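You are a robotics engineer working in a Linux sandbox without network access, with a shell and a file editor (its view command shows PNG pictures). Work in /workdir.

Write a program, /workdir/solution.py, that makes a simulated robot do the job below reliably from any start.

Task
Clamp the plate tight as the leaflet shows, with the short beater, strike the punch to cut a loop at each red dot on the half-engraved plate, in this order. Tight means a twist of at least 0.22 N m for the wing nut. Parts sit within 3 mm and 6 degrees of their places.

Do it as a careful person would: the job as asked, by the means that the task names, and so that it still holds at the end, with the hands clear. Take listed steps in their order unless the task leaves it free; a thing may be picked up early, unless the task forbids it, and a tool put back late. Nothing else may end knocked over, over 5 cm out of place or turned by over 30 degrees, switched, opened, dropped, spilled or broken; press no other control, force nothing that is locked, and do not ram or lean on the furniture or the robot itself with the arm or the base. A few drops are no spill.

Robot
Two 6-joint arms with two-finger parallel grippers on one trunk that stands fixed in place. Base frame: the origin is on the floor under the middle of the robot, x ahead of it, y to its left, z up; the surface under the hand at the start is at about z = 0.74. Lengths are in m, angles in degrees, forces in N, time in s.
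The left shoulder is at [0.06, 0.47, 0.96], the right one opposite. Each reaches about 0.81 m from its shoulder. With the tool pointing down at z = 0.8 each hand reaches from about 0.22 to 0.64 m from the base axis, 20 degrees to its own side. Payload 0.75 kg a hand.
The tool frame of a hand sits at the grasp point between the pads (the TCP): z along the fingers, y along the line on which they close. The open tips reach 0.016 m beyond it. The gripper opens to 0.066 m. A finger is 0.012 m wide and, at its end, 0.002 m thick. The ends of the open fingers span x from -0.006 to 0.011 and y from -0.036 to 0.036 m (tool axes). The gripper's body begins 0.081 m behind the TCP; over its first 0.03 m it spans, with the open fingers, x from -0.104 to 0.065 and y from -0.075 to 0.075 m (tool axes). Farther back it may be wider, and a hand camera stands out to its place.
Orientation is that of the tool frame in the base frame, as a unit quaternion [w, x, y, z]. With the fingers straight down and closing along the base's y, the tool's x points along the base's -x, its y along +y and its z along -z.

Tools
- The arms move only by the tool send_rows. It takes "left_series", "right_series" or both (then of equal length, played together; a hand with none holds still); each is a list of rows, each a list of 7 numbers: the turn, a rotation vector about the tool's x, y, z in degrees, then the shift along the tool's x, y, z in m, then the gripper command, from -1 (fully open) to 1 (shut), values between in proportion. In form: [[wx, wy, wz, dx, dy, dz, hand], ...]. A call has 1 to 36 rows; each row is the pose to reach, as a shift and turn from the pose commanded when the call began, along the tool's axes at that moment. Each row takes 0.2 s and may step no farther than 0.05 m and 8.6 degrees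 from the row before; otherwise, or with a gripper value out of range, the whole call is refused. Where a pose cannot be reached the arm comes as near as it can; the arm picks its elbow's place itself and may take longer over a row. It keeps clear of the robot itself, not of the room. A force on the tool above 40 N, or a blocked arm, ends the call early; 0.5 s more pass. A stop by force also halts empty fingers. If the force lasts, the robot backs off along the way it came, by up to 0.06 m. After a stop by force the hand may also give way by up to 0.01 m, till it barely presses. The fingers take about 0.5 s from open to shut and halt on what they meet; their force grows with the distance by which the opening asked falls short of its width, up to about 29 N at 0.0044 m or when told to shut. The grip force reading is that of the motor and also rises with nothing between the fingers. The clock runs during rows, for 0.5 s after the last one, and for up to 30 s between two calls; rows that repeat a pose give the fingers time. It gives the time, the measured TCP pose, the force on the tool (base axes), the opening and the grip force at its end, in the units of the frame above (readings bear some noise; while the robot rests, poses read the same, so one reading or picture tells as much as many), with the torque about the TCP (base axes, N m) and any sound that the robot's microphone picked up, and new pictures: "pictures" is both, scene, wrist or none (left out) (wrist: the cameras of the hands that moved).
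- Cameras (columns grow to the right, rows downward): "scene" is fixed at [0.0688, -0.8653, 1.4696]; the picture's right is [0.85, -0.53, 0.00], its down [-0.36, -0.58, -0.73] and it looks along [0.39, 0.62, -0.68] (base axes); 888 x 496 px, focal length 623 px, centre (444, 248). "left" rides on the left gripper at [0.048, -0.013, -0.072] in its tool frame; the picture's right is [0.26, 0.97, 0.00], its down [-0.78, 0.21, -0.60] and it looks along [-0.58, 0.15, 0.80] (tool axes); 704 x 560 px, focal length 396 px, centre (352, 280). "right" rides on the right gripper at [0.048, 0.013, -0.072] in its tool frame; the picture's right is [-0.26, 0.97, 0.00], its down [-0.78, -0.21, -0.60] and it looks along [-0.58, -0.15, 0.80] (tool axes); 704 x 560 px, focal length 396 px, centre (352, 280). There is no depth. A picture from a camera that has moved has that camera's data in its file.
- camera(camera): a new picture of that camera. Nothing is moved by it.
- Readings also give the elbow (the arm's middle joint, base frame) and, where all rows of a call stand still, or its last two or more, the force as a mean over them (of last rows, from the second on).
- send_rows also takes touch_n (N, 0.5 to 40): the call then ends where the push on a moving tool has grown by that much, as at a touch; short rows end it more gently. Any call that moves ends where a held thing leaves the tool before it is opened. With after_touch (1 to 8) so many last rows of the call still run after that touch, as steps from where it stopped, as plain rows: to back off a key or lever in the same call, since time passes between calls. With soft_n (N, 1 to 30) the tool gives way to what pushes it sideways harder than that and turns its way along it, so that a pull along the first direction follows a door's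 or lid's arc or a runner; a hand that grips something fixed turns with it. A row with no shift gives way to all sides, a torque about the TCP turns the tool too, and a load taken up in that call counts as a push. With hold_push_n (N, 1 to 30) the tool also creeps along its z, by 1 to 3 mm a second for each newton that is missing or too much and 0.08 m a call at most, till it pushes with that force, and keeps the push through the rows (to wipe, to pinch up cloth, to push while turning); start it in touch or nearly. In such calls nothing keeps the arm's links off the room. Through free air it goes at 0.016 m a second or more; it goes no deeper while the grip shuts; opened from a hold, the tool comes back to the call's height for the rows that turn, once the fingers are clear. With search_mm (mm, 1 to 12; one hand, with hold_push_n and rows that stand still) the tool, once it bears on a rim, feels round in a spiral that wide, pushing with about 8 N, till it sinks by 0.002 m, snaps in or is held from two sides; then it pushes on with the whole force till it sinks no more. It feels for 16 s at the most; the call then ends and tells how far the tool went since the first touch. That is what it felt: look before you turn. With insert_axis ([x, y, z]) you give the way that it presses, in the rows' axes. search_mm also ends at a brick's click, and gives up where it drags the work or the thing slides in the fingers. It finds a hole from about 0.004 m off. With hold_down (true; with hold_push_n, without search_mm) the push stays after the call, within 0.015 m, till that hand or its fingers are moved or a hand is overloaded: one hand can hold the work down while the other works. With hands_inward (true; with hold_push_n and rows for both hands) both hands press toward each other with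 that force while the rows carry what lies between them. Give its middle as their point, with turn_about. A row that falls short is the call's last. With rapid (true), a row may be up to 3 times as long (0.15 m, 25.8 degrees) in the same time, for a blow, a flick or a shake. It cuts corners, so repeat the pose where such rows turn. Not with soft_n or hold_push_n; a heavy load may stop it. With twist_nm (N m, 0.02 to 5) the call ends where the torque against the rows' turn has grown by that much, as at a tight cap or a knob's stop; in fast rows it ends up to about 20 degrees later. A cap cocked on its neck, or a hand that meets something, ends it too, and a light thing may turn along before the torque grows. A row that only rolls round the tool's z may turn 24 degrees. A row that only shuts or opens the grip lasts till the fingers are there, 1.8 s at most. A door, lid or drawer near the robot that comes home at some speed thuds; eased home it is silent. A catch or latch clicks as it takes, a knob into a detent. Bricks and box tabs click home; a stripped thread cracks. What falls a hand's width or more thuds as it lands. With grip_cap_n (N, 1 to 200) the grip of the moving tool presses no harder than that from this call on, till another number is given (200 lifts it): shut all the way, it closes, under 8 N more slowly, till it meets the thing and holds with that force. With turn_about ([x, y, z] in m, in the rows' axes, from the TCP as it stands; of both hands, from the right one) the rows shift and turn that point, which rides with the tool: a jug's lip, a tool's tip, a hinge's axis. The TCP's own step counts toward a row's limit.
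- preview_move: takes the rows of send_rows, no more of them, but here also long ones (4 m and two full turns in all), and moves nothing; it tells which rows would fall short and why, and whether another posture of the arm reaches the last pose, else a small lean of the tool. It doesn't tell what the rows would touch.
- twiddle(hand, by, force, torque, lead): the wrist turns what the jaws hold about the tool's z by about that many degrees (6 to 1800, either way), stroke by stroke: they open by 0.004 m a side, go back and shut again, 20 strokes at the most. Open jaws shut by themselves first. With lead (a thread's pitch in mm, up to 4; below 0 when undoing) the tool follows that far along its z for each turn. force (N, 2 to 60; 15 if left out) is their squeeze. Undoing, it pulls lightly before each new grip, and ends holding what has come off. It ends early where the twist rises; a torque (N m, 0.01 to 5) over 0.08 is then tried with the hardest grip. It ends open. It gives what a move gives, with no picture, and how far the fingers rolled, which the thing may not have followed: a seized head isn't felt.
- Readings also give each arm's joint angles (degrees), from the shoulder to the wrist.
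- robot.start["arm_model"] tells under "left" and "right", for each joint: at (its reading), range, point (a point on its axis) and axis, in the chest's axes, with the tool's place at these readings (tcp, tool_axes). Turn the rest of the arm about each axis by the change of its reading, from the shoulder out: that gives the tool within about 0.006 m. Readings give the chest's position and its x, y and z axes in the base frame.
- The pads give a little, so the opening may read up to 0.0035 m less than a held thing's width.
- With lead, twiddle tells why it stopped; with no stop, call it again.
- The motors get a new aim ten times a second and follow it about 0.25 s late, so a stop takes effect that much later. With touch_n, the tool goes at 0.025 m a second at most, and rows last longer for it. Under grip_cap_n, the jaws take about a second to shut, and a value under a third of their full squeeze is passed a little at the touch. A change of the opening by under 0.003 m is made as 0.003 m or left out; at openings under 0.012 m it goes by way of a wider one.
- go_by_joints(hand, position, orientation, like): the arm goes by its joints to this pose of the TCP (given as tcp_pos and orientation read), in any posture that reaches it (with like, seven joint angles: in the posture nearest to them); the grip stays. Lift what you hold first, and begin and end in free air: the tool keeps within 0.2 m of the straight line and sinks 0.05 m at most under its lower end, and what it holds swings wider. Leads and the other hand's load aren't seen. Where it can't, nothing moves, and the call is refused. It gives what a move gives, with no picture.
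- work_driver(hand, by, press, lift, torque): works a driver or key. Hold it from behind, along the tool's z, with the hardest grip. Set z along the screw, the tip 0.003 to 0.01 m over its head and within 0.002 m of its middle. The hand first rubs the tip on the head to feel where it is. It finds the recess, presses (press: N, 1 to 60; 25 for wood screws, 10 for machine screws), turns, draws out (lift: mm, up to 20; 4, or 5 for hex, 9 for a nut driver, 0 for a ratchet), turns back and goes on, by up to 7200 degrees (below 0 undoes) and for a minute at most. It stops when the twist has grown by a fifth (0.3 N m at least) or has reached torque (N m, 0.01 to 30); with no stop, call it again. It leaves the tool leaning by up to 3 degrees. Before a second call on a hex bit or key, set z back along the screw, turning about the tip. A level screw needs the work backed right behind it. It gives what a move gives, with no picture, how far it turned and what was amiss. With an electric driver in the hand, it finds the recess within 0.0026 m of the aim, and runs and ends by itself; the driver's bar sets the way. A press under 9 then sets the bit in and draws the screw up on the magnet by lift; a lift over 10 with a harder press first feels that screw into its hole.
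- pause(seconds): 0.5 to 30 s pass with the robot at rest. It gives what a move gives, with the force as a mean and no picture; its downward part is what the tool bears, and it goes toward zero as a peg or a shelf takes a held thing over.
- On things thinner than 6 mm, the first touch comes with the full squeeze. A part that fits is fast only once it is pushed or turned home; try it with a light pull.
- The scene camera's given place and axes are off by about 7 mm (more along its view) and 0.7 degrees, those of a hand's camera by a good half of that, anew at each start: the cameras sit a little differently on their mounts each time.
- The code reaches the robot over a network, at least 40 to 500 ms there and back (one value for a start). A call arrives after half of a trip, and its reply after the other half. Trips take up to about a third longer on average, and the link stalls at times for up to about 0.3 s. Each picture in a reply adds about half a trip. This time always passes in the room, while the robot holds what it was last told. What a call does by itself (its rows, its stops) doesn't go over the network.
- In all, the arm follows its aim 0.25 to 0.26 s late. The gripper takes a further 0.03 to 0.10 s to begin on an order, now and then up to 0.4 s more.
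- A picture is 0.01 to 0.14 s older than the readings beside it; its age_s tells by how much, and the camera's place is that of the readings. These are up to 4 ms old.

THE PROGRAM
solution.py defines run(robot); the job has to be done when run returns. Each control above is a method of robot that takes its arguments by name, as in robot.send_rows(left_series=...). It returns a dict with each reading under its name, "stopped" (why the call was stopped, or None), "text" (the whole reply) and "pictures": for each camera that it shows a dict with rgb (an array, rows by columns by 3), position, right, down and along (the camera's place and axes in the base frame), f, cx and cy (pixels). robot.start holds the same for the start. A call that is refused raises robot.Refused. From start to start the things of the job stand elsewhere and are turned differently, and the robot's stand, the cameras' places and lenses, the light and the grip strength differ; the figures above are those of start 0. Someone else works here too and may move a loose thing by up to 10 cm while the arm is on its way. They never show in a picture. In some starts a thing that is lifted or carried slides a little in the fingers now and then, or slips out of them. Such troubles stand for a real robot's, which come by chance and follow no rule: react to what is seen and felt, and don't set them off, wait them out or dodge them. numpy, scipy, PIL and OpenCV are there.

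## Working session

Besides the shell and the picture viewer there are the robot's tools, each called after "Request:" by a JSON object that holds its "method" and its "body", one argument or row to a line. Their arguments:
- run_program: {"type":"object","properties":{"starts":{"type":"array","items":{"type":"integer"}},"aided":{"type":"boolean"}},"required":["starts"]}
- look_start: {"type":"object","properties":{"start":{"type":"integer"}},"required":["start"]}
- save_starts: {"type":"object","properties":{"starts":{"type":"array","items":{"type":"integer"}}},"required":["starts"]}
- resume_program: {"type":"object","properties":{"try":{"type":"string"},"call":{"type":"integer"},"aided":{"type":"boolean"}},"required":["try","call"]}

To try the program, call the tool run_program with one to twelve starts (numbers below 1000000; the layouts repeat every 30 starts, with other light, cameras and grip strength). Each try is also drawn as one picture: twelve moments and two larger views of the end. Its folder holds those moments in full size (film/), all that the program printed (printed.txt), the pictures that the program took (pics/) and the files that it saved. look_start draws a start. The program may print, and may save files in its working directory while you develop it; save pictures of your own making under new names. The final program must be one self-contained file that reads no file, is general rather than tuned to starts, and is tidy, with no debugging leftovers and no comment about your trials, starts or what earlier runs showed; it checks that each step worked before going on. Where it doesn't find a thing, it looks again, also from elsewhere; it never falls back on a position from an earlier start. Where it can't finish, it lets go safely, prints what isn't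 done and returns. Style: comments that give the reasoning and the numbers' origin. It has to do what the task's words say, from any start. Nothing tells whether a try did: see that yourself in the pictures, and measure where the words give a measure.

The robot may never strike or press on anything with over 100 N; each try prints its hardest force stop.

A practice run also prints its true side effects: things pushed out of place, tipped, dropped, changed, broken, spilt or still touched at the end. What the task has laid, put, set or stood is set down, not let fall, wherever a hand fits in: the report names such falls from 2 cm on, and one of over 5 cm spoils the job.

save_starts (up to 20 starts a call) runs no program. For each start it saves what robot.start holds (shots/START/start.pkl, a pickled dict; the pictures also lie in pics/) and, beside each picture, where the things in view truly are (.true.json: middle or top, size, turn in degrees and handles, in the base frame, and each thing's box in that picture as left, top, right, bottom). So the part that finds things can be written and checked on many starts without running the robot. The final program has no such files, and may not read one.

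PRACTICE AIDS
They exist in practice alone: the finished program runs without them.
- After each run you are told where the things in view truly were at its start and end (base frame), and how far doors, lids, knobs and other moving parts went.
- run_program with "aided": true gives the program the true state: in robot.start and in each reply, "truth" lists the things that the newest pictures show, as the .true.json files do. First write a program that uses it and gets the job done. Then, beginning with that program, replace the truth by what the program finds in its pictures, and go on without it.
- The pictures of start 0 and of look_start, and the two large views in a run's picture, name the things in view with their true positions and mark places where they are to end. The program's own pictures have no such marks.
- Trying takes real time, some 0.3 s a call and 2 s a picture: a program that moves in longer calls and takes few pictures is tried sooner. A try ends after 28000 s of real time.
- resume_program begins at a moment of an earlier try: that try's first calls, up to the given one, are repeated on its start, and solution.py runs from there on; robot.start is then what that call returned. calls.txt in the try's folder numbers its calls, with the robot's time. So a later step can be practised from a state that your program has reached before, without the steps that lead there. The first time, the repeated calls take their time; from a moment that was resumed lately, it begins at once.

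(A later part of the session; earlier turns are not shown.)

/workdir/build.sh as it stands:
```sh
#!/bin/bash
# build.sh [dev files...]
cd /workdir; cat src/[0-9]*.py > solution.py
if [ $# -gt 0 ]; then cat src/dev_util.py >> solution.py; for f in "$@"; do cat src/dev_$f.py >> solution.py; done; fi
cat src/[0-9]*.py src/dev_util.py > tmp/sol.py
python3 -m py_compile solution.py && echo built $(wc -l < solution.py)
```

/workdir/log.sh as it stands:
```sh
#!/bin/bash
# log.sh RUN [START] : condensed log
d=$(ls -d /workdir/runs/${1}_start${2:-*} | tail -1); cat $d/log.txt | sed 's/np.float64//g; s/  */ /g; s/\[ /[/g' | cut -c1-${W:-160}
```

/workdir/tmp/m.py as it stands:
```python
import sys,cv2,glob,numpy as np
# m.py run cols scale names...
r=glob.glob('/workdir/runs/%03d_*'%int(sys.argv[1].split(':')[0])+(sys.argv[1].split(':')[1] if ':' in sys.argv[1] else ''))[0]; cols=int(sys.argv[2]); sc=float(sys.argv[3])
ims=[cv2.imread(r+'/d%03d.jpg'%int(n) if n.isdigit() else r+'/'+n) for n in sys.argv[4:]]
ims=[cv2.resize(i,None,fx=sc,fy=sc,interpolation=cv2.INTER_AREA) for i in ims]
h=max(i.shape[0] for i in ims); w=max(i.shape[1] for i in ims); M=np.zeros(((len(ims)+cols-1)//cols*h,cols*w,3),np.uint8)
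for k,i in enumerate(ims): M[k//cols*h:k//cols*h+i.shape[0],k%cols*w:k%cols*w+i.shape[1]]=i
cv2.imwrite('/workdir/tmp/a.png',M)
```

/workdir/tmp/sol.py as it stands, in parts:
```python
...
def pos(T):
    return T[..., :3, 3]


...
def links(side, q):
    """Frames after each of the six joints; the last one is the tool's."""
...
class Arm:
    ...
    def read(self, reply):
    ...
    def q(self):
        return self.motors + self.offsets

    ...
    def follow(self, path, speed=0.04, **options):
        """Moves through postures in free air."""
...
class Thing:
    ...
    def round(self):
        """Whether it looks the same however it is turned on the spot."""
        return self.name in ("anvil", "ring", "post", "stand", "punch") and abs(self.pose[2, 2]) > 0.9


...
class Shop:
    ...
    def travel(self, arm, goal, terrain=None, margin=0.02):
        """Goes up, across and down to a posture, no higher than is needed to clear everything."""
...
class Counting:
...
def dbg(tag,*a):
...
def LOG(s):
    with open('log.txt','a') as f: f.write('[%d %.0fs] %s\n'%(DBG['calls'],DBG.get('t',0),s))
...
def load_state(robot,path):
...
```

```bash
cd /workdir; cat src/85_strike.py
```

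```text
# ----------------------------------------------------------------------------------------------
# Striking the punch. One hand holds it from the side, well under its head. The other holds the
# beater at its balance and strikes with the thick end; between blows it stands aside, and its
# camera tells where the tip is and what has become of the dot.
# ----------------------------------------------------------------------------------------------

KINDS["punch"] = Kind("punch", PUNCH, 0.1, 11.6,
                      [(pinch((0, 0, z), 0, p, 6), abs(p - 74) / 15 + (z - 60) / 15)
                       for p in (68, 74, 80) for z in (60, 66, 72)], ROUND, play=((4, 0.5, 0.8), (1, 3, 1)))
KINDS["punch"].wide = 45 * MM                   # its head and its lean in the stand must pass too
# Off the table it can be taken only with the very ends of the fingers.
FALLEN_PUNCH = Kind("punch", PUNCH, 0.1, 12, [(pinch((0, 0, 75), 0, p, d), abs(p - 70) / 15 + (d - 11) / 2)
                                              for p in (55, 62, 70, 78) for d in (11, 12.5)], ROUND)
KINDS["beater"] = Kind("beater", BEATER, 0.3, 46,
                       [(pinch((x, 0, 19), yaw, p, 4), steep(p) + abs(x - 16) / 12)
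                        for p in PITCHES[:-3] for x in (10, 16, 22) for yaw in (0, 180)], np.eye(4),
                       play=((8, 2, 2), (1, 6, 1)))
KINDS["beater"].held_shape = BEATER.plain(2.5)
PUNCH_IN_GLARE = PUNCH.plain(1.2)
PUNCH_LENGTH = PUNCH.corners[:, 2].max()
FACE = turn(1, 90) @ shift(-125 * MM, 0, -21 * MM)      # the beater as it stands on its thick end
SWING = 0.16                                    # height from which it strikes


def plan_strikes(shop, punch, beater, dots, holding=None):
    """The moves that take punch and beater, unless `holding` has taken the punch already.
    Each ends at the turn in which the tool is held over the dots."""
    holder = holding.side if holding else shop.nearest_arm(punch.middle).side
    striker = SIDES[holder == SIDES[0]]
    starts = {thing: start_station(shop, thing, shop.terrain(thing)) for thing in (punch, beater)}
    skin = np.concatenate([cover(solid, 8 * MM) for solid in BEATER.solids])

    def moves(thing, side, costs):
        """From the costs at the dots, by grip and turn: the moves, the cheapest first."""
        kind, start, k = KINDS[thing.name], starts[thing], SIDES.index(side)
        costs = costs + (start.costs[k] + kind.grip_costs)[:, None]
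        for grip, spin in zip(*np.unravel_index(np.argsort(costs, None), costs.shape)):
            yield SimpleNamespace(kind=kind, side=side, grip=kind.grips[grip], cost=costs[grip, spin],
                                  start=start.poses[start.choice[k, grip]], end=ROUND[spin])

    def striking(holding, dot):
        """What each grip and turn of the beater costs with the other hand holding the punch on a dot."""
        q = ik(holder, shift(dot) @ holding.end @ holding.grip)
        terrain = Terrain(shop.standing(punch, beater) + arm_shapes(holder, q, holding.kind.width))
        kind, heads = KINDS["beater"], shift(dot + PUNCH_LENGTH * EZ) @ ROUND @ FACE
        costs = pose_costs(striker, heads @ kind.grips[:, None], terrain, (kind.width,), kind.mass, SWING)
        # The beater itself has to pass that hand too, the more widely the better.
        for aside, cost in ((0, np.inf), (5, 1), (10, 0.4)):
            swayed = (shift(circle(aside * MM, 0, n=6))[:, None] @ heads).reshape(-1, 4, 4)
            costs += np.where(terrain.gap(terrain.wide, swayed, skin).reshape(6, -1).min(0) < 2 * MM, cost, 0)
        return costs

    kind = KINDS["punch"]
    tools = shift(dots)[:, None, None] @ ROUND @ kind.grips[:, None]
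    costs = pose_costs(holder, tools, shop.terrain(punch, beater), (kind.width,), kind.mass, 0.07).max(0)
    best, best_cost = None, np.inf
    for first in [holding] if holding else itertools.islice(moves(punch, holder, costs), 12):
        if first.cost < best_cost - 0.5:
            second = next(moves(beater, striker, np.max([striking(first, dot) for dot in dots], 0)))
            if first.cost + second.cost < best_cost:
                best, best_cost = (first, second), first.cost + second.cost
    if best is None:
        raise Failed("the hands do not reach the dots with punch and beater")
    return best


def pale_lines(view, dot, others):
    """Square millimetres of thin pale lines within 16 mm of a dot. Fresh cuts are bluer than brass."""
    chart = Chart(dot[:2] - 0.02, dot[:2] + 0.02, dot[2], MM / 3)
    F, seen = chart.lay(view)
    seen &= ~view.hidden(chart.points.reshape(-1, 3), others, 0).reshape(seen.shape)
    blue = np.where(seen, F @ np.array([1, -1 / 3, -2 / 3]), 9).astype(np.float32)
    lines = (cv2.morphologyEx(blue, cv2.MORPH_TOPHAT, disc(5)) > 0.3) & seen
    return (lines & (np.linalg.norm(chart.points - dot, axis=-1) < 16 * MM)).sum() / 9


def sight_stand(shop, arm, tool=None):
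    """Sees where the punch's stand is now, from near a tool pose or else from above; gives the views."""
    stand, = shop.named("stand")
    for attempt in range(3):
        if tool is None:
            views = shop.peek(arm, stand.middle + 0.06 * EZ, 0.15, -60, 10)
        else:
            shop.travel(arm, lookout(shop, arm, stand, shift(pos(stand.pose)) @ tool, shop.terrain()))
            views = [arm.look()]
        fit = refit(shop, views, stand)
        dbg("stand", stand, *views, fit, (pos(fit.pose) - pos(stand.pose)) * 1e3)
        if fit.match > 0.45:
            stand.pose = fit.pose
            return views
        shop.find_again(stand)
    raise Failed("the punch's stand is not seen clearly")


def find_punch(shop, punch):
    """Looks for the punch in its stand, and else wherever it may have fallen."""
    stand, = shop.named("stand")
    last, punch.pose = punch.pose, stand.pose @ shift(PUNCH_IN_STAND * EZ)
    views = sight_stand(shop, shop.nearest_arm(stand.middle))
    punch.pose = stand.pose @ shift(PUNCH_IN_STAND * EZ)
    fit = refit(shop, views, punch)
    dbg("punch in stand?", punch, *views, fit)
    if fit.match < 0.4:
        punch.pose = shift(pos(last)) @ turn(1, 90)
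        shop.find_again(punch)


def return_punch(hold, pose):
    """Stands the punch in its stand, turned as in this pose."""
    shop, arm, punch = hold.shop, hold.arm, hold.thing
    shop.end_waiting()
    upright = shift(PUNCH_IN_STAND * EZ) @ turn(2, heading(pose[:3, 0]))
    sight_stand(shop, arm, upright @ hold.grip)
    seat = shift(pos(shop.named("stand")[0].pose)) @ upright
    depth = STAND.corners[:, 2].max() - PUNCH_IN_STAND
    for attempt in range(4):
        hold.carry(shift((depth + 0.015) * EZ) @ seat)
        view = arm.look()
        fit = hold.measure(view)
        dbg("punch over stand", punch, view, fit)
        arm.descend(hold.line_up(shift((depth - 8 * MM) * EZ) @ seat, 0.015, MM))
        if hold.above(seat) < depth - 4 * MM:
            break
        arm.rise(0.015, 0.006)
        hold.settled = hold.grip
    else:
        raise Failed("the punch does not go into its stand")
    arm.follow(arm.line(arm.tool, shift(1.5 * MM * EZ) @ seat @ hold.grip, 0.005), 0.004)
    dbg("in stand", (pos(hold.pose) - pos(seat)) * 1e3, arm.force)
    hold.release(0.002)
    arm.set_grip(KINDS["punch"].wide)
    arm.follow(arm.line(arm.tool, arm.tool @ shift(0, 0, -0.035)), 0.01)
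    punch.pose = seat
    view = arm.look()
    fit = refit(shop, [view], punch)
    dbg("punch back", punch, view, fit)
    if fit.match < 0.4:
        raise Moved(punch)


def pick_up_punch(shop, punch):
    """Takes the punch from where it has fallen to its stand."""
    kind, terrain = FALLEN_PUNCH, shop.terrain(punch)
    seat = shop.named("stand")[0].pose @ shift(PUNCH_IN_STAND * EZ)
    for attempt in range(3):
        move = Move(kind, *(Station(kind, T, terrain, (kind.width, kind.wide)) for T in (punch.pose, seat)))
        dbg("pick up", move.side, move.cost)
        hold = np.isfinite(move.cost) and take(shop, punch, move)
        if hold:
            return return_punch(hold, move.end)
    raise Failed("no hand can pick up the punch")


class Chasing:
    """Both hands at work on the clamped plate."""

    def __init__(self, shop):
        self.shop = shop
        self.plate, self.stand = shop.named("plate")[0], shop.named("stand")[0]
        self.tools = shop.named("punch")[0], shop.named("beater")[0]
        self.dots = apply(self.plate.pose, DOTS)
        self.uncut = list(range(len(DOTS)))
        self.blank = np.full(len(DOTS), np.inf)  # how much pale line each dot had before the blows
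        self.holding = self.striking = None     # the plans for punch and beater
        self.home = None                        # where the beater was first taken, till it is back
        self.post = None                        # the posture in which the striking arm stands aside
        self.bias = np.zeros(3)                 # where the holding arm must aim, less where the dot is

    @property
    def punch(self):
        return self.shop.hold_on(self.tools[0])

    @property
    def beater(self):
        return self.shop.hold_on(self.tools[1])

    def take_punch(self):
        shop, punch = self.shop, self.tools[0]
        for attempt in range(4):
            if self.punch:
                return
            # A second view from the side tells how far away the slim punch is.
            views = sight_stand(shop, shop.nearest_arm(self.stand.middle))
            punch.pose = self.stand.pose @ shift(PUNCH_IN_STAND * EZ)
            self.holding = plan_strikes(shop, *self.tools, self.dots)[0]
            take(shop, punch, self.holding, 0.05, views)
        raise Failed("the punch could not be taken")

    def take_beater(self):
        shop, beater = self.shop, self.tools[1]
        for attempt in range(4):
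            if self.beater:
                self.home = self.beater.origin if self.home is None else self.home
                return
            self.striking = plan_strikes(shop, *self.tools, self.dots, self.holding)[1]
            take(shop, beater, self.striking)
        raise Failed("the beater could not be taken")

    def return_beater(self):
        if self.home is not None:
            self.take_beater()
            set_down(self.beater, self.home)
            self.home = None

    def mind_punch(self, *poses):
        """Makes the holding arm an obstacle for the other, as it is and with the punch at these poses."""
        hold, arm = self.punch, self.punch.arm
        self.shop.waiting, self.shop.in_the_way = arm, []
        for q in [arm.q] + [ik(arm.side, T @ hold.grip) for T in poses]:
            self.shop.in_the_way += arm_shapes(arm.side, q, arm.opening) + [(PUNCH, fk(arm.side, q) @ inv(hold.grip))]

    def screens(self):
        """What may hide the punch or the plate from the striking hand's camera."""
        return self.shop.solids(self.plate.middle, self.plate) + [
            (solid, T) for shape, T in self.shop.in_the_way if shape is not PUNCH for solid in shape.solids]

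    def aside(self, dot):
        """A posture of the striking arm from which its camera sees the tip on a dot, past the beater."""
        shop, hold, n = self.shop, self.beater, 12000
        arm, terrain = hold.arm, shop.terrain()
        # Random turns of the hand, each with the dot at a random place in the upper part of the picture.
        yaw, lean, pitch, u, v, distance = shop.rng.uniform((-70, -35, -90, -0.75, -0.55, 0.13),
                                                            (70, 35, 90, 0.75, 0.1, 0.26), (n, 6)).T
        axes = turn(2, yaw) @ self.striking.end @ FACE @ self.striking.grip @ turn(0, lean) @ turn(1, pitch)
        sight = arm.mount @ shift(distance[:, None] * unit(np.c_[u, v, np.ones(n)]))
        tools = shift(dot - pos(axes @ sight)) @ axes
        marks = dot + np.r_[circle(20, 3, n=8), circle(7, 20, n=6), circle(7, 40, n=6), circle(7, 60, n=6)] * MM
        view, seen = imagined(arm, np.eye(4), arm.opening), apply(inv(tools), marks).reshape(-1, 3)
        clear = view.inside(view.project(seen), 20) & ~view.hidden(seen, [(s, inv(hold.grip)) for s in BEATER.solids], 3 * MM)
        clear, eyes = clear.reshape(n, -1), pos(tools @ arm.mount)
        # Seen from straight above, the plate mirrors the ceiling lights.
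        q = ik(arm.side, tools)
        far = abs(q - ik(arm.side, shift(dot + PUNCH_LENGTH * EZ) @ self.striking.end @ FACE @ hold.grip)).max(1)
        reserve = lifting_reserve(arm.side, q, arm.load)
        scores = (3 * clear.mean(1) - 5 * distance - abs(angle_between(eyes - dot, EZ) - 50) / 25 - (far / 90) ** 2
                  - (2 * np.maximum(1.2 - reserve, 0)) ** 2 - np.where((joint_room(q) < 3) | (reserve < 0.4), np.inf, 0))
        others, skin = self.screens(), hand_skin(arm, arm.opening)
        best, best_score = None, -np.inf
        for k in np.argsort(-scores):
            if scores[k] <= best_score:
                break
            if terrain.gap(terrain.wide, tools[k:k + 1], skin)[0] > 0.015:
                hidden = imagined(arm, tools[k], arm.opening).hidden(marks, others, 3 * MM)
                score = scores[k] - 3 * (hidden & clear[k]).mean() - 2 * (hidden | ~clear[k])[:8].mean()
                if score > best_score:
                    best, best_score = q[k], score
        if best is None:
            raise Failed("there is no view of the punch's tip")
        dbg("aside", best_score, best, lifting_reserve(arm.side, best, arm.load))
        return best

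    def watch(self, k):
        """A picture from aside, with the place of dot k as it shows there and what may hide things."""
        hold = self.beater
        if abs(hold.arm.q - self.post).max() > 3:
            self.shop.travel(hold.arm, self.post)
        view = hold.arm.look()
        held = hold.measure(view)
        others = self.screens() + [(solid, hold.pose) for solid in BEATER.solids]
        fit = fit_shape([view], PLATE, self.plate.pose, freedom([2, 2, 1], [0.4] * 3), (10, 7, 5, 3, 3), others)
        dbg("watch", view, (BEATER, held), (PLATE, fit), (pos(fit.pose) - pos(self.plate.pose)) * 1e3,
            untwist(self.striking.grip @ inv(hold.grip)) * ([1e3] * 3 + [57.3] * 3))
        return view, apply(fit.pose, DOTS)[k] if fit.match > 0.4 else self.dots[k], others

    def stand_punch(self, k):
        """Stands the punch on dot k."""
        hold, arm = self.punch, self.punch.arm
        view = arm.look()
        fit = hold.measure(view, ())
        dbg("punch", view, (PUNCH, fit), untwist(self.holding.grip @ inv(hold.grip)) * ([1e3] * 3 + [57.3] * 3))
        for attempt in range(10):
            goal = shift(self.dots[k] + self.bias) @ self.holding.end
            arm.descend(hold.line_up(goal, 10 * MM), 3 * MM)
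            # The tip is on the plate when the hand no longer follows the shoulder's command.
            for _ in range(4):
                before = hold.above(goal)
                arm.ease([arm.dipped(arm.aim, 3 * MM)], 0.003)
                dbg("lower", before * 1e3, hold.above(goal) * 1e3)
                if before - hold.above(goal) < 1.3 * MM:
                    break
            self.mind_punch()
            view, dot, others = self.watch(k)
            for pivot in (0, 6, -6, 12, -12, 18, -18):
                grip = hold.grip @ turn(1, pivot)
                guess = shift(dot - self.dots[k] - self.bias) @ arm.tool @ inv(grip)
                guess[2, 3] = dot[2]
                fit = fit_shape([view], PUNCH_IN_GLARE, guess, freedom([4, 4, 0.2], [1, 1, 0.01]), (14, 9, 6, 4, 3, 3), others)
                if fit.match > (0.55 if pivot else 0.45):
                    hold.grip = hold.settled = grip
                    break
            miss = (pos(fit.pose) - dot) * [1, 1, 0]
            dbg("tip", view, (PUNCH, fit), pivot, miss * 1e3, angle_between(fit.pose[:3, 2], EZ), (pos(hold.pose) - pos(goal)) * 1e3, arm.force, self.bias * 1e3, tru(self.shop, self.beater.arm, 'punch'))
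            if fit.match > 0.45 and not pivot:
                self.bias = pos(hold.pose) - self.dots[k] - miss
                if np.linalg.norm(miss) < (1.3 + 0.15 * attempt) * MM:
                    self.blank[k] = min(self.blank[k], pale_lines(view, dot, others))
                    return
            arm.rise(10 * MM, 0.006)
        raise Failed("the punch does not come to stand on its dot")

    def blow(self, beyond):
        """One blow, by the shoulder alone. The arm trails its command by a quarter of a second, so the
        command goes some way beyond the punch's head for the beater to be at speed when it gets there."""
        hold, arm = self.beater, self.beater.arm
        head = shift(pos(self.punch.pose @ shift(PUNCH_LENGTH * EZ)) - self.bias) @ self.striking.end @ FACE
        touch = posture(arm.side, head @ hold.grip, arm.q)
        top = arm.dipped(touch, -SWING)
        self.shop.travel(arm, top)
        depths = [beyond - 0.138, beyond, beyond, beyond - 0.07, -0.06]     # 0.138 is nearly a rapid row's limit
        try:
            arm.drive(top, [arm.dipped(touch, depth) for depth in depths], 0.15, rapid=True)
        except Stopped as trouble:              # the blow has landed all the same
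            dbg("STOP", trouble)
            arm.follow([top], 0.03)

    def cut(self, k):
        """Strikes, harder each time, till a loop shows round dot k."""
        goal = shift(self.dots[k] + self.bias) @ self.holding.end
        self.mind_punch(goal, shift(0.02 * EZ) @ goal)
        self.post = self.aside(self.dots[k])
        self.shop.travel(self.beater.arm, self.post)
        for beyond in (0.058, 0.068, 0.078, 0.078):
            self.stand_punch(k)
            self.blow(beyond)
            lines = pale_lines(*self.watch(k))
            dbg("blow", k, beyond, self.blank[k], lines, tru(self.shop, self.beater.arm, 'punch'), tru(self.shop, self.beater.arm, 'plate'))
            # A loop covers 85 to 130 square millimetres, the edge of the one next to it under 20.
            if lines - self.blank[k] > 35:
                self.uncut.remove(k)
            self.punch.arm.rise(0.015, 0.006)
            self.mind_punch()
            if k not in self.uncut:
                return
        raise Failed("the blows cut no loop")

    def work(self):
        """Goes on from wherever the work stands."""
        shop, (punch, beater) = self.shop, self.tools
        if not (self.punch or shop.in_stand(punch)):
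            self.return_beater()
            pick_up_punch(shop, punch)
        if self.uncut:
            self.take_punch()
            self.punch.carry(shift(self.dots[self.uncut[0]] + 0.03 * EZ) @ self.holding.end)
            self.mind_punch()
            self.take_beater()
            while self.uncut:
                self.cut(self.uncut[0])
        self.return_beater()
        if self.punch:
            return_punch(self.punch, self.punch.origin)

    def finish(self):
        shop, missing = self.shop, []
        for attempt in range(10):
            try:
                shop.end_waiting()
                while missing:
                    (find_punch if missing[0].name == "punch" else Shop.find_again)(shop, missing[0])
                    missing.pop(0)
                return self.work()
            except (Lost, Stopped) as trouble:
                missing += get_clear(shop, trouble)
        raise Failed("punch and beater keep slipping or catching")
```

```bash
cd /workdir; W=200 ./log.sh 058 90 | awk '/STATE tight/{f=1} f{print}' | grep -v "line_up\|descend" | head -70; cat runs/058_start90/printed.txt
```

```text
[1352 2224s] STATE tight at call 1352
[1355 2232s] stand stand m0.98/112 [0.1 -0.22 0.83] #133
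[1357 2240s] take punch m0.74/219 [-0.2 1. -0.8] #134
[1362 2252s] at [0.84 -2.02 -0.23] [0.25 -0.65 -0.06] 10.3181
[1363 2254s] width 0.0087
[1364 2256s] lifted punch 9.13 8.538 [2.98 -0.25] [8.6 -3. -6.6]
[1367 2267s] take beater m0.95/190 [0.1 0.3 0.3] #135
[1373 2279s] at [0. 0.04 -0.3 ] [-0.44 -0.2 -0.54] 8.380294
[1374 2280s] width 0.0469
[1375 2282s] lifted beater 7.854 6.69 [3.18 0.5 ] [1.7 -0.2 -9.6]
[1375 2282s] aside 0.3223 [31.8 23.07 97.86 27.93 35.71 -51.88] 2.889
[1377 2289s] punch m0.69/102 [-2.69 -0.14 -1.16 -0.52 1.45 0.04] #136
[1384 2298s] lower 1.513 -4.007
[1385 2299s] lower -4.007 -4.67
[1386 2300s] watch m0.88/57 m0.53/73 [0.76 -0.5 -0.27] [-1.67 -0.08 3.03 0.03 2.17 0.24] #137
[1386 2300s] tip m0.71/42 0 [-1.68 2.47 0. ] 0.8708 [1.07 0.29 -4.62] [-3.2 4.7 4.7] [0. 0. 0.] [-44.9 23.4 80.7] y-138.0 t2 #138
[1394 2311s] lower 0.127 0.03936
[1395 2312s] watch m0.86/58 m0.49/65 [0.92 -0.23 -0.29] [-1.33 -0.05 2.89 -0. 2.31 0.28] #139
[1395 2312s] tip m0.71/41 0 [1.66 0.81 0. ] 1.527 [1.55 0.08 0.13] [-2.1 6.1 4.7] [2.74 -2.18 -4.62] [-41.9 21.4 80.7] y-137.0 t2 #140
[1402 2320s] lower -0.1786 -0.1535
[1403 2321s] watch m0.85/55 m0.66/65 [0.86 -0.86 -0.11] [-0.76 -0.07 3.15 0.04 2.05 0.22] #141
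[1403 2321s] tip m0.78/40 0 [1.26 2.49 0. ] 1.669 [1.42 2.28 -0.04] [-1.3 3.9 6.2] [2.63 -2.9 -4.48] [-41.9 22.4 80.7] y-138.0 t2 #142
[1409 2329s] lower 0.8202 -0.07685
[1410 2330s] watch m0.88/59 m0.64/58 [0.95 -0.57 -0.29] [-3.31 -0.01 2.82 -0.02 2.41 0.32] #143
[1410 2330s] tip m0.76/41 0 [0.77 -1.17 0. ] 0.9751 [0.76 -1. -0.04] [-1.3 3.9 5.2] [2.79 -3.11 -4.52] [-41.8 19.4 80.7] y-138.0 t1 #144
[1414 2343s] watch m0.94/72 m0.59/71 [0.91 -0.58 -0.27] [7.41 1.23 2.89 -0.12 0.56 -0.07] #145
[1414 2343s] blow 0 0.058 0 111.8 [-40.8 18.4 80.7] y-138.0 t1 [5.3 -0.2 25.7] y-89.0 t0
[1415 2346s] aside 0.1207 [31.77 22.08 101.57 33.22 32.87 -58.07] 3.094
[1417 2349s] punch m0.70/102 [-1.27 0.2 -1.39 -0.09 -0.71 -0.04] #146
[1424 2359s] lower -0.2195 -0.3182
[1425 2360s] watch m0.94/71 m0.64/80 [0.75 -1.17 0.09] [7.35 1.07 2.94 -0.1 0.49 -0.16] #147
[1425 2360s] tip m0.89/44 0 [-1.13 -1.76 0. ] 0.7466 [0.65 -1.8 -0.29] [-3.4 7.5 5.4] [2.78 -2.94 -4.56] [-45.7 -4.6 80.7] y-138.0 t2 #148
[1433 2370s] lower -0.006202 0.0004214
[1434 2371s] watch m0.96/72 m0.63/79 [0.95 -1.11 -0.17] [7.26 1.11 2.98 -0.1 0.41 -0.15] #149
[1434 2371s] tip m0.86/44 0 [0.12 0.22 -0. ] 1.167 [0.24 -0.06 0.14] [-0.9 1.7 4.1] [4.56 -2.98 -4.85] [-46.7 -2.6 80.7] y-138.0 t1 #150
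[1438 2384s] watch m0.94/65 m0.70/82 [0.87 -1.46 -0.01] [2.66 -0.53 3.18 -0.04 -2.05 0.12] #151
[1438 2384s] blow 1 0.058 15.22 117.1 [-45.7 -1.6 80.7] y-138.0 t1 [5.3 -0.2 25.7] y-89.0 t0
[1439 2386s] aside -0.2334 [21.78 41.95 70.8 45.27 67.34 -99.25] 1.238
[1441 2392s] punch m0.80/103 [0.11 0.72 -1.77 0.61 -3.65 -0.05] #152
[1445 2398s] lower -0.9386 -0.9142
[1446 2398s] watch m0.88/65 m0.77/142 [0.01 3.1 -0.35] [-1.51 -0.53 1.93 -0.07 -2. 0.06] #153
[1446 2398s] tip m0.48/46 0 [0.95 -2.66 -0. ] 0.2532 [1.34 -0.59 -0.91] [-3.6 7.6 4.3] [4.68 -3.26 -4.71] [-35.5 -26.5 80.7] y-138.0 t6 #154
[1454 2408s] lower 0.1029 0.01562
[1455 2409s] watch m0.85/66 m0.78/139 [0.07 3.24 -0.3 ] [-2.11 -0.53 1.82 -0.05 -2.1 0.01] #155
[1455 2409s] tip m0.58/43 0 [1. 2.45 0. ] 0.604 [2. 1.45 0.04] [-1.9 4.3 6.5] [5.07 -1.19 -5.62] [-35.5 -22.5 80.7] y-138.0 t6 #156
[1462 2418s] lower 0.05713 -0.04131
[1463 2419s] watch m0.91/65 m0.78/138 [0.03 3.26 -0.33] [-1.7 -0.77 2.15 -0.1 -2.23 -0.08] #157
[1463 2419s] tip m0.53/45 0 [1.91 -2.13 -0. ] 0.2856 [1.05 -1.34 -0.04] [-4.5 9.9 5.2] [6.08 -2.19 -5.58] [-34.5 -26.5 80.7] y-138.0 t7 #158
[1470 2428s] lower -0.02052 -0.01552
[1471 2429s] watch m0.91/66 m0.80/136 [0.02 3.2 -0.33] [-1.18 -0.86 2.26 -0.22 -2.24 -0.08] #159
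[1471 2429s] tip m0.51/45 0 [0.36 -0.66 -0. ] 0.747 [0.44 -0.45 -0.02] [-0.6 1.6 5.5] [5.22 -1.4 -5.62] [-35.5 -24.5 80.7] y-138.0 t7 #160
[1473 2436s] GIVE UP there is no clear way for the arm
[1473 2436s] STATE last at call 1473
[1473 2436s] TROUBLE there is no clear way for the arm
[1475 2439s] TROUBLE there is no clear way for the arm
[1477 2442s] TROUBLE there is no clear way for the arm
[1479 2445s] TROUBLE there is no clear way for the arm
giving up: there is no clear way for the arm
trouble: there is no clear way for the arm
trouble: there is no clear way for the arm
trouble: there is no clear way for the arm
trouble: there is no clear way for the arm
not done: cut the loops and put the tools back
```

```bash
cd /workdir; W=220 ./log.sh 058 101 | awk '/STATE p11/{f=1} f{print}' | grep -v "line_up\|descend" | awk '/TROUBLE/{if(!t)t=NR} {a[NR]=$0} END{for(i=t-14;i<=t+30;i++)print a[i]}'; python3 tmp/m.py 58:90 3 0.7 144 154 160
```

```text
[1204 1997s] glance nut m0.95/75 [-1. -1.58 0.76] lag -2 [115.2 6.5 65.6] y-100.0 t0 [114.2 5.5 45.6] y0.0 t0 #129
[1205 1999s] hover WING 43 w 57.7 G 0 Mz 0.09 miss [0.4 -1.1 12.5] dq [-0.11 -0.18 0.49 -0.12 0.33 0.42]
[1206 2000s] glance nut m0.70/61 [0.39 0.54 0.18] lag 0 [115.2 6.5 65.6] y-100.0 t0 [114.2 5.5 45.6] y0.0 t0 #130
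[1212 2007s] grip WING 43 w 4.2 G 23 Mz -0.07 miss [-0.6 -0.4 1.4] dq [-0.08 -0.25 0.22 0.17 0.09 -0.18]
[1219 2018s] stroke 2092 False [-0.07 0.01 -0.03 0.03 0.09 0.06]
[1220 2024s] ADRIFT right 0.03 [-0.19 -2.03 0.63 -0.23 0.58 0.09] [26. 64. 28. 39. 67. -70.]
[1220 2024s] hover tips 50 w 58.2 G 0 Mz 0.11 miss [3.2 -1. 32.7] dq [-0.19 -2.03 0.63 -0.23 0.58 0.09]
[1221 2025s] glance nut m0.86/130 [2.7 3.15 1.26] lag 1 [115.2 6.5 64.6] y173.0 t0 [114.2 5.5 45.6] y0.0 t0 #131
[1222 2026s] anchor [-0. 0.43 0.3 0.03 -0.07 -0.22]
[1223 2027s] ADRIFT right 0.01 [0.09 -3.42 2.55 0.23 -0.86 -0.99] [27. 65. 27. 39. 66. -71.]
[1224 2028s] anchor [-0.01 0.07 -0.36 -0.15 0.24 0.16]
[1229 2034s] MISS tips 50 w 58.2 G 0 Mz 0.11 miss [3.7 3.1 29. ] dq [0.02 -2.09 -0.55 0.44 0.15 0.01]
[1230 2036s] TEXT stops so far: 1, the hardest at 40 N
[1230 2036s] TEXT stopped in row 4 (right hand): the force on the tool passed its limit at 40 N (the readings are from after the stop); the commanded pose is now the measured one
[1230 2036s] TROUBLE stopped in row 4 (right hand): the force on the tool passed its limit at 40 N (the readings are from after the stop); the commanded pose is now the measured one
[1233 2039s] anchor [-0.01 0.76 0.42 -0.07 -0.09 -0.12]
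[1235 2042s] anchor [0.02 0.3 0.67 0.04 -0.05 0.1 ]
[1237 2045s] glance nut m0.22/78 [0.65 0.16 -0.13] lag 95 [115.2 6.5 64.6] y173.0 t0 [114.2 5.5 45.6] y0.0 t0 #132
[1239 2048s] glance nut m0.80/56 [-0.36 -4.03 -0.2 ] lag -0 [115.2 6.5 64.6] y173.0 t0 [114.2 5.5 45.6] y0.0 t0 #133
[1240 2053s] ADRIFT right 0.03 [-0.13 -4.63 -0.38 -0.06 0.41 -0.01] [26. 63. 24. 39. 68. -69.]
[1240 2053s] hover tips 50 w 58.0 G 0 Mz -0.09 miss [8.4 2.7 70.6] dq [-0.13 -4.63 -0.38 -0.06 0.41 -0.01]
[1241 2054s] glance nut m0.71/7 [-1.04 0.63 0.67] lag -49 [115.2 6.5 64.6] y173.0 t0 [114.2 5.5 45.6] y0.0 t0 #134
[1242 2055s] anchor [-0.02 0.96 0.25 -0.01 -0.04 -0.02]
[1243 2058s] hover tips 13 w 58.0 G 0 Mz 0.07 miss [0.9 2.1 14. ] dq [0.04 -0.08 0.24 0.62 -0.13 -0.55]
[1244 2059s] glance nut m0.87/98 [-1.04 0.8 -0.3 ] lag 48 [115.2 6.5 64.6] y173.0 t0 [114.2 5.5 45.6] y0.0 t0 #135
[1245 2062s] ADRIFT right 0.03 [-0.11 -2.26 0.75 -0.26 0.05 0.05] [26. 64. 27. 39. 67. -70.]
[1245 2062s] hover tips 50 w 58.0 G 0 Mz -0.09 miss [4.6 0.1 35.1] dq [-0.11 -2.26 0.75 -0.26 0.05 0.05]
[1246 2062s] glance nut m0.90/113 [2.81 2.54 0.88] lag -2 [115.2 6.5 64.6] y170.0 t0 [114.2 5.5 45.6] y0.0 t0 #136
[1247 2063s] anchor [-0. -0.19 0.42 0.06 -0.1 0.01]
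[1248 2065s] ADRIFT right 0.01 [0.04 -3.74 0.97 -0.03 -0.24 -0.41] [26. 64. 26. 39. 67. -70.]
[1249 2066s] anchor [-0.02 -0.29 0.53 -0.06 -0.06 -0.1 ]
[1253 2071s] MISS tips 50 w 58.0 G 0 Mz 0.08 miss [5.3 3.2 46.2] dq [0.04 -3.63 0.58 0.21 -0.06 -0.05]
[1254 2073s] TROUBLE stopped in row 3 (right hand): the force on the tool passed its limit at 40 N (the readings are from after the stop); the commanded pose is now the measured one
[1257 2076s] anchor [-0.01 0.04 0.22 0.02 -0.1 -0.17]
[1259 2079s] TEXT stopped (right hand): the force on the tool passed its limit at 40 N (the readings are from after the stop); the commanded pose is now the measured one
[1260 2081s] ADRIFT right 0.044 [0.14 -2.69 -0.79 -0.32 0.45 0.32] [31. 43. 62. 29. 36. -44.]
[1261 2082s] glance nut m0.18/22 [0.02 -0.04 -0.02] lag 100 [115.2 6.5 64.6] y170.0 t0 [114.2 5.5 45.6] y0.0 t0 #137
[1262 2083s] anchor [-0.01 -0.04 0.38 -0.14 0.15 0.05]
[1264 2086s] glance nut m0.74/54 [-0.43 -4.1 -0.33] lag -1 [115.2 6.5 64.6] y170.0 t0 [114.2 5.5 45.6] y0.0 t0 #138
[1265 2091s] ADRIFT right 0.03 [-0.08 -4.81 -0.19 -0.01 0.63 0.17] [26. 63. 24. 39. 68. -69.]
[1265 2091s] hover tips 50 w 58.0 G 0 Mz -0.11 miss [7. 2.9 71.4] dq [-0.08 -4.81 -0.19 -0.01 0.63 0.17]
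[1266 2092s] glance nut m0.67/9 [-1.28 0.77 0.82] lag -45 [115.2 6.5 64.6] y169.0 t0 [114.2 5.5 45.6] y0.0 t0 #139
[1267 2092s] anchor [-0.02 0.74 0.98 0.15 -0.54 -0.4 ]
[1268 2096s] hover tips 13 w 58.0 G 0 Mz 0.07 miss [0.7 1.4 12.4] dq [0.08 -0.07 0.49 0.21 -0.42 -0.13]
[1269 2097s] glance nut m0.92/101 [-1.46 0.3 -0.07] lag 45 [115.2 6.5 64.6] y169.0 t0 [114.2 5.5 45.6] y0.0 t0 #140
```

View /workdir/tmp/a.png

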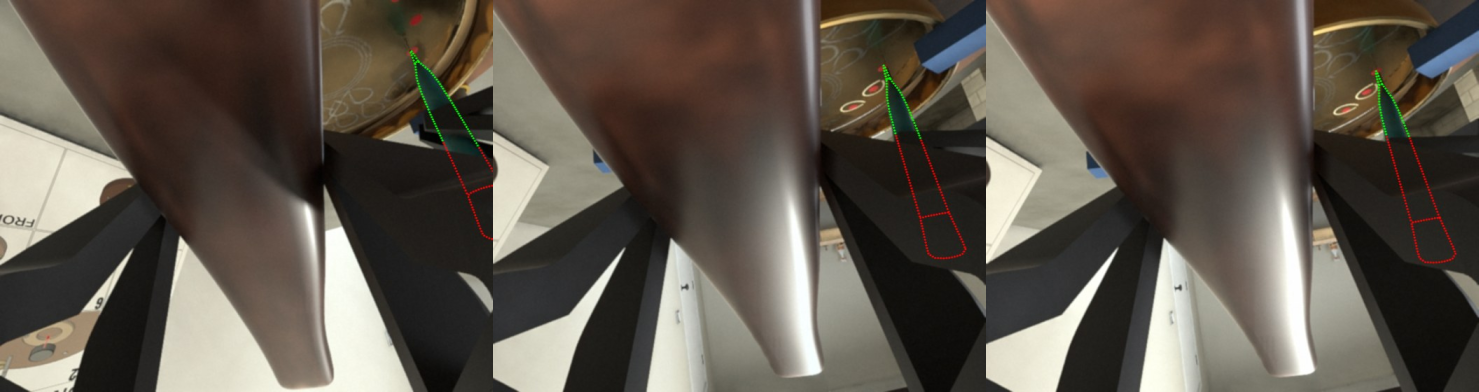

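```bash
cd /workdir; python3 tmp/m.py 58:101 3 0.7 130 131 134 133 135 film/$(ls runs/058_start101/film | sed -n 10p); ls runs/058_start101/film; W=220 ./log.sh 058 101 | grep "hover tips\|grip tips\|MISS" | sed -n 22,45p; grep -n "^12[12][0-9]\|^123[01]" runs/058_start101/calls.txt | cut -c1-200 | head -24
```

```text
00_0s.png
01_56s.png
02_98s.png
03_240s.png
04_376s.png
05_515s.png
06_810s.png
07_1061s.png
08_1305s.png
09_1604s.png
10_1875s.png
11_2229s.png
[684 1187s] grip tips 90 w 40.9 G 23 Mz -0.04 miss [-0.6 0.5 -1. ] dq [-0.09 0.85 0.04 0.1 -0.29 -0.07]
[692 1198s] hover tips 90 w 57.7 G 0 Mz -0.03 miss [-1.2 -0.1 -0.6] dq [-0.06 0.84 0.09 -0.01 -0.12 0.08]
[694 1201s] grip tips 91 w 40.9 G 22 Mz -0.04 miss [-0.6 0.6 -0.7] dq [-0.02 0.85 0.09 -0.09 -0.41 0.05]
[706 1223s] hover tips 63 w 57.7 G 0 Mz 0.01 miss [2. -1.3 12.3] dq [-0.02 -0.26 0.82 0.21 -0.66 -0.08]
[711 1229s] grip tips 63 w 40.9 G 22 Mz -0.03 miss [0. -0.1 -2.9] dq [-0.05 -0.12 0.33 -0.02 -0.34 0.01]
[723 1245s] hover tips 90 w 57.7 G 0 Mz -0.03 miss [1.6 -0.6 12.5] dq [0.12 -0.12 0.52 -0.1 -0.19 0.09]
[729 1252s] grip tips 89 w 40.9 G 22 Mz -0.03 miss [0.3 0.2 0.6] dq [0.01 -0.11 -0.28 0.05 0.02 -0. ]
[743 1267s] hover tips 91 w 57.7 G 0 Mz -0.02 miss [-0.3 0.7 -1.1] dq [-0.08 0.34 -0.72 0.25 0.45 0.02]
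[745 1270s] grip tips 90 w 40.9 G 22 Mz 0.00 miss [0.1 0.4 -0.9] dq [-0.07 0.39 -0.84 0.25 0.38 -0.04]
[753 1281s] hover tips 91 w 57.7 G 0 Mz -0.05 miss [-0.5 1.1 -1.9] dq [-0.02 0.3 -0.37 0.12 0.17 -0.14]
[755 1284s] grip tips 90 w 40.9 G 23 Mz -0.02 miss [0.3 0.6 -1.9] dq [-0.01 0.41 -0.59 0.1 0.12 -0.13]
[763 1295s] hover tips 91 w 57.7 G 0 Mz 0.04 miss [0.8 0.7 -0.9] dq [-0.01 0.47 -0.77 0.25 0.2 0.27]
[765 1298s] grip tips 90 w 40.9 G 22 Mz -0.05 miss [0.7 0.8 -2.2] dq [-0.01 0.56 -0.7 0.22 0.14 -0.01]
[773 1310s] hover tips 91 w 57.7 G 0 Mz 0.02 miss [3. -0.1 12.8] dq [0.06 -0.46 1.13 0.41 -0.79 -0.04]
[781 1319s] grip tips 90 w 40.9 G 22 Mz -0.02 miss [0.8 0.7 -0.1] dq [0.02 0.15 -0.14 0.28 0.57 0.05]
[789 1330s] hover tips 90 w 57.7 G 0 Mz 0.00 miss [1.1 0.3 -3.3] dq [0.01 0.43 0.04 0.28 0.08 0.09]
[798 1340s] grip tips 90 w 40.9 G 23 Mz 0.00 miss [0.8 0.8 -0.4] dq [0.01 0.19 -0.8 0.01 0.51 -0. ]
[806 1351s] hover tips 90 w 57.7 G 0 Mz -0.03 miss [0.4 0.1 -3.2] dq [-0.06 0.43 -0.6 0.01 0.08 0.23]
[811 1357s] grip tips 90 w 40.9 G 22 Mz 0.00 miss [0.9 0.7 0.4] dq [0.01 -0.06 0.82 -0. -0.4 0.09]
[819 1368s] hover tips 90 w 57.7 G 0 Mz -0.02 miss [0.3 0.7 -1.8] dq [-0.04 0.43 0.4 0.01 -0.12 0.2 ]
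[821 1371s] grip tips 90 w 40.9 G 22 Mz 0.02 miss [0.2 0.3 -1.9] dq [-0.03 0.45 0.39 0.01 -0.22 0. ]
[829 1382s] hover tips 90 w 57.7 G 0 Mz -0.03 miss [0.8 0. 1. ] dq [-0.03 0.63 -0.41 0.05 0.37 0.26]
[836 1391s] grip tips 90 w 40.9 G 22 Mz -0.03 miss [1. 0.8 0.5] dq [0.07 -0.07 0.6 -0.08 -0.45 0.06]
[844 1402s] hover tips 90 w 57.7 G 0 Mz -0.03 miss [0.5 0.2 -0.8] dq [0.04 0.43 -0.01 -0.2 -0.1 0.42]
1210:1210 2004.2 s send_rows
1211:1211 2005.1 s send_rows
1212:1212 2006.7 s send_rows
1213:1213 2008.3 s send_rows
1214:1214 2010.1 s send_rows
1215:1215 2012.2 s send_rows
1216:1216 2014.3 s send_rows
1217:1217 2015.7 s send_rows
1218:1218 2016.9 s send_rows
1219:1219 2018.5 s send_rows
1220:1220 2023.9 s send_rows
1221:1221 2024.6 s send_rows
1222:1222 2025.6 s go_by_joints
1223:1223 2026.8 s send_rows
1224:1224 2027.6 s go_by_joints
1225:1225 2028.8 s send_rows
1226:1226 2030.1 s send_rows
1227:1227 2031.1 s send_rows
1228:1228 2033.2 s send_rows
1229:1229 2034.5 s send_rows
1230:1230 2035.8 s send_rows
1231:1231 2037.0 s send_rows
```

View /workdir/tmp/a.png

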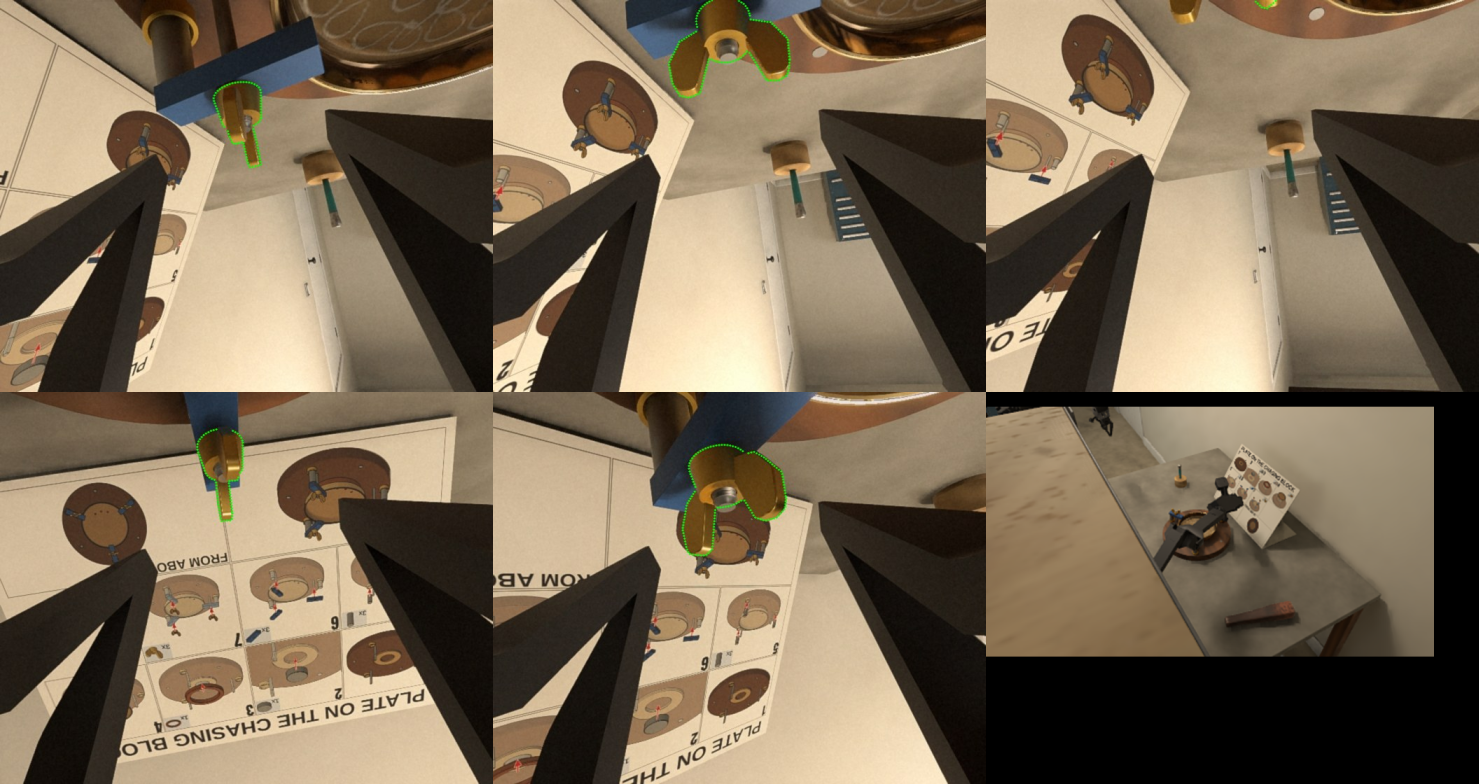

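```bash
cd /workdir; grep "STATE cal" runs/058_start101/log.txt; cat > src/dev_p.py <<'EOF'

import traceback
def run(robot):
    try:
        robot=Counting(robot); shop=load_state(robot,'/workdir/runs/058_start101/state_cal.pkl')
        for a in shop.arms.values(): a.read(robot.start)
        arm=shop.arms['right']; dbg('offsets',arm.offsets)
        shop.travel(arm,np.array([26,55,30,39,67,-70.]))
        for q1,q3 in ((26,26),(26,34),(10,26)):
            arm.follow([np.array([q1,55,q3,39,67,-70.])],.02)
            for q2 in (60,62,64,66,68):
                try: arm.follow([np.array([q1,q2,q3,39,67,-70.])],.01)
                except Stopped as e: dbg('STOP',e); break
                dbg('at',q1,q2,q3,arm.q.round(1),arm.force,pos(arm.tool)*1e3,arm.reply['right_elbow'],pos(links('right',arm.q)[3]))
                if arm.adrift: break
            p=robot.camera(camera='scene')['pictures']['scene']['rgb']; cv2.imwrite('s%d_%d.png'%(q1,q3),p[:,:,::-1])
    except Exception: LOG(traceback.format_exc()); raise
EOF
./build.sh p
```

```text
[52 130s] STATE cal at call 52
built 2878
```

Request:
{"method": "resume_program", "body": {
  "try": "runs/058_start101",
  "call": 52,
  "aided": true
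}}

```text
start 101: the program ran to its end; ended at 166 s after 24 calls; force stops 1, the hardest at 40 N; side effects: none; picture: runs/062_start101/film.png
truly, at the start (base frame, m): round anvil middle [0.522, 0.371, 0.749], turned -162.0 degrees; leather ring middle [0.566, 0.201, 0.749], turned -88.0 degrees; half-engraved plate middle [0.376, 0.269, 0.754], turned 89.0 degrees; heel post middle [0.501, -0.404, 0.76], turned -74.0 degrees; clamp strap middle [0.515, -0.294, 0.746], turned 52.0 degrees; heel post middle [0.659, -0.277, 0.76], turned 15.0 degrees; clamp strap middle [0.337, -0.241, 0.746], turned -117.0 degrees; heel post middle [0.666, -0.221, 0.76], turned -144.0 degrees; clamp strap middle [0.638, -0.407, 0.746], turned 51.0 degrees; wing nut middle [0.404, -0.278, 0.747], turned -65.0 degrees; wing nut middle [0.314, -0.115, 0.747], turned -84.0 degrees; wing nut middle [0.358, -0.368, 0.747], turned -7.0 degrees; short beater middle [0.504, -0.548, 0.762], turned -17.0 degrees
truly, at the end (base frame, m): round anvil middle [0.522, 0.371, 0.749], turned -162.0 degrees; leather ring middle [0.566, 0.201, 0.749], turned -88.0 degrees; half-engraved plate middle [0.376, 0.269, 0.754], turned 89.0 degrees; heel post middle [0.501, -0.404, 0.76], turned -74.0 degrees; clamp strap middle [0.515, -0.294, 0.746], turned 52.0 degrees; heel post middle [0.659, -0.277, 0.76], turned 15.0 degrees; clamp strap middle [0.337, -0.241, 0.746], turned -117.0 degrees; heel post middle [0.666, -0.221, 0.76], turned -144.0 degrees; clamp strap middle [0.638, -0.407, 0.746], turned 51.0 degrees; wing nut middle [0.404, -0.278, 0.747], turned -65.0 degrees; wing nut middle [0.314, -0.115, 0.747], turned -84.0 degrees; wing nut middle [0.358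, -0.368, 0.747], turned -7.0 degrees; short beater middle [0.504, -0.548, 0.762], turned -17.0 degrees; leaflet middle [0.807, -0.062, 0.873], turned -90.0 degrees; teal punch middle [0.609, 0.328, 0.806], turned -98.0 degrees; punch stand middle [0.61, 0.331, 0.761], turned -98.0 degrees
```

```bash
cd /workdir; W=190 ./log.sh 062; python3 tmp/m.py 62 2 0.9 s26_26.png s10_26.png
```

```text
[52 130s] offsets [-0.07 0.36 -0.17 -1.72 3.59 -0.25]
[55 138s] at 26 60 26 [26. 60.3 26. 38.8 67.2 -69.7] [-14.4 -6.5 -1.5] [616.65 -69.48 937.41] [0.3201, -0.343, 1.059] [0.59 -0.21 1.08]
[56 139s] at 26 62 26 [26.1 62.1 25.8 39. 66.8 -70. ] [-14.4 -6.6 -1.1] [617.15 -68.68 918.73] [0.3231, -0.3412, 1.049] [0.59 -0.21 1.06]
[57 141s] at 26 64 26 [25.9 63.9 26.9 39.1 67.1 -70.6] [-15.5 -7.2 0.5] [612.97 -71.88 890.48] [0.3248, -0.341, 1.0409] [0.6 -0.21 1.03]
[58 142s] ADRIFT right 0.01 [-0. -1.86 0.2 -0.26 -0.23 -0.12] [26. 64. 26. 39. 67. -70.]
[58 142s] at 26 66 26 [26. 64.1 26.2 38.7 66.8 -70.1] [-24. -11.9 2.9] [615.36 -71.21 891.62] [0.3249, -0.3398, 1.039] [0.6 -0.21 1.04]
[59 0s] TEXT taken
[60 143s] anchor [-0.01 0.24 -0.24 -0.17 0.04 -0.03]
[62 146s] at 26 60 34 [26. 60.1 33.7 39. 67. -69.8] [-10.1 -4.6 0.5] [600.32 -77.41 890.81] [0.3199, -0.343, 1.0599] [0.59 -0.21 1.04]
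[63 148s] at 26 62 34 [26. 61.7 34.6 39.1 66.8 -70.1] [2.7 0.7 3.4] [596.19 -79.28 866.24] [0.322, -0.3419, 1.0521] [0.59 -0.21 1.02]
[64 149s] at 26 64 34 [26. 63.9 34.2 38.9 66.9 -70.1] [0.3 0.5 2.8] [593.48 -80.91 843.49] [0.3251, -0.34, 1.04] [0.59 -0.21 1. ]
[65 151s] at 26 66 34 [26. 66.1 34.1 39.3 66.9 -70.3] [-12.2 -5.6 1.5] [589.25 -82.16 820.46] [0.3279, -0.3388, 1.0289] [0.59 -0.21 0.97]
[66 152s] ADRIFT right 0.01 [0. -1.29 -0.56 -0.12 0.21 -0.08] [26. 67. 33. 39. 67. -70.]
[66 152s] at 26 68 34 [26. 66.7 33.4 38.9 67.2 -70.1] [-12.7 -5.8 6.3] [589.24 -82.96 816.1 ] [0.3279, -0.339, 1.0249] [0.59 -0.21 0.97]
[68 153s] anchor [-0.02 -0.12 0.19 0.12 0.02 -0.17]
[69 156s] ADRIFT right 0.02 [-0.09 -0.77 -1.97 -0.41 0.59 0.88] [10. 54. 24. 39. 68. -69.]
[70 157s] anchor [-0.03 0.4 -0.91 -0.18 0.41 0.26]
[71 160s] at 10 60 26 [10. 60.1 26.6 39. 66.6 -70. ] [-7.8 -2.1 0.7] [706.29 -238.36 937.42] [0.345, -0.419, 1.0601] [0.64 -0.37 1.08]
[72 161s] at 10 62 26 [9.9 61.8 26.7 39.2 66.6 -70.5] [-15.9 -2.3 -0.7] [705.6 -239.35 917.74] [0.347, -0.4189, 1.051] [0.64 -0.37 1.06]
[73 162s] at 10 64 26 [10.1 63.5 25.7 38.6 67.5 -69.7] [-16.5 -2.7 1.9] [702.86 -238.43 901.3 ] [0.35, -0.418, 1.042] [0.65 -0.37 1.04]
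[74 164s] at 10 66 26 [10. 64.7 28.2 39.2 65.9 -70.7] [-21.1 -3.3 2.7] [700.55 -239.38 873.89] [0.352, -0.418, 1.0361] [0.65 -0.37 1.02]
[75 165s] TEXT stops so far: 1, the hardest at 40 N
[75 165s] TEXT stopped in row 4 (right hand): the force on the tool passed its limit at 40 N (the readings are from after the stop); the commanded pose is now the measured one
[75 165s] STOP stopped in row 4 (right hand): the force on the tool passed its limit at 40 N (the readings are from after the stop); the commanded pose is now the measured one
```

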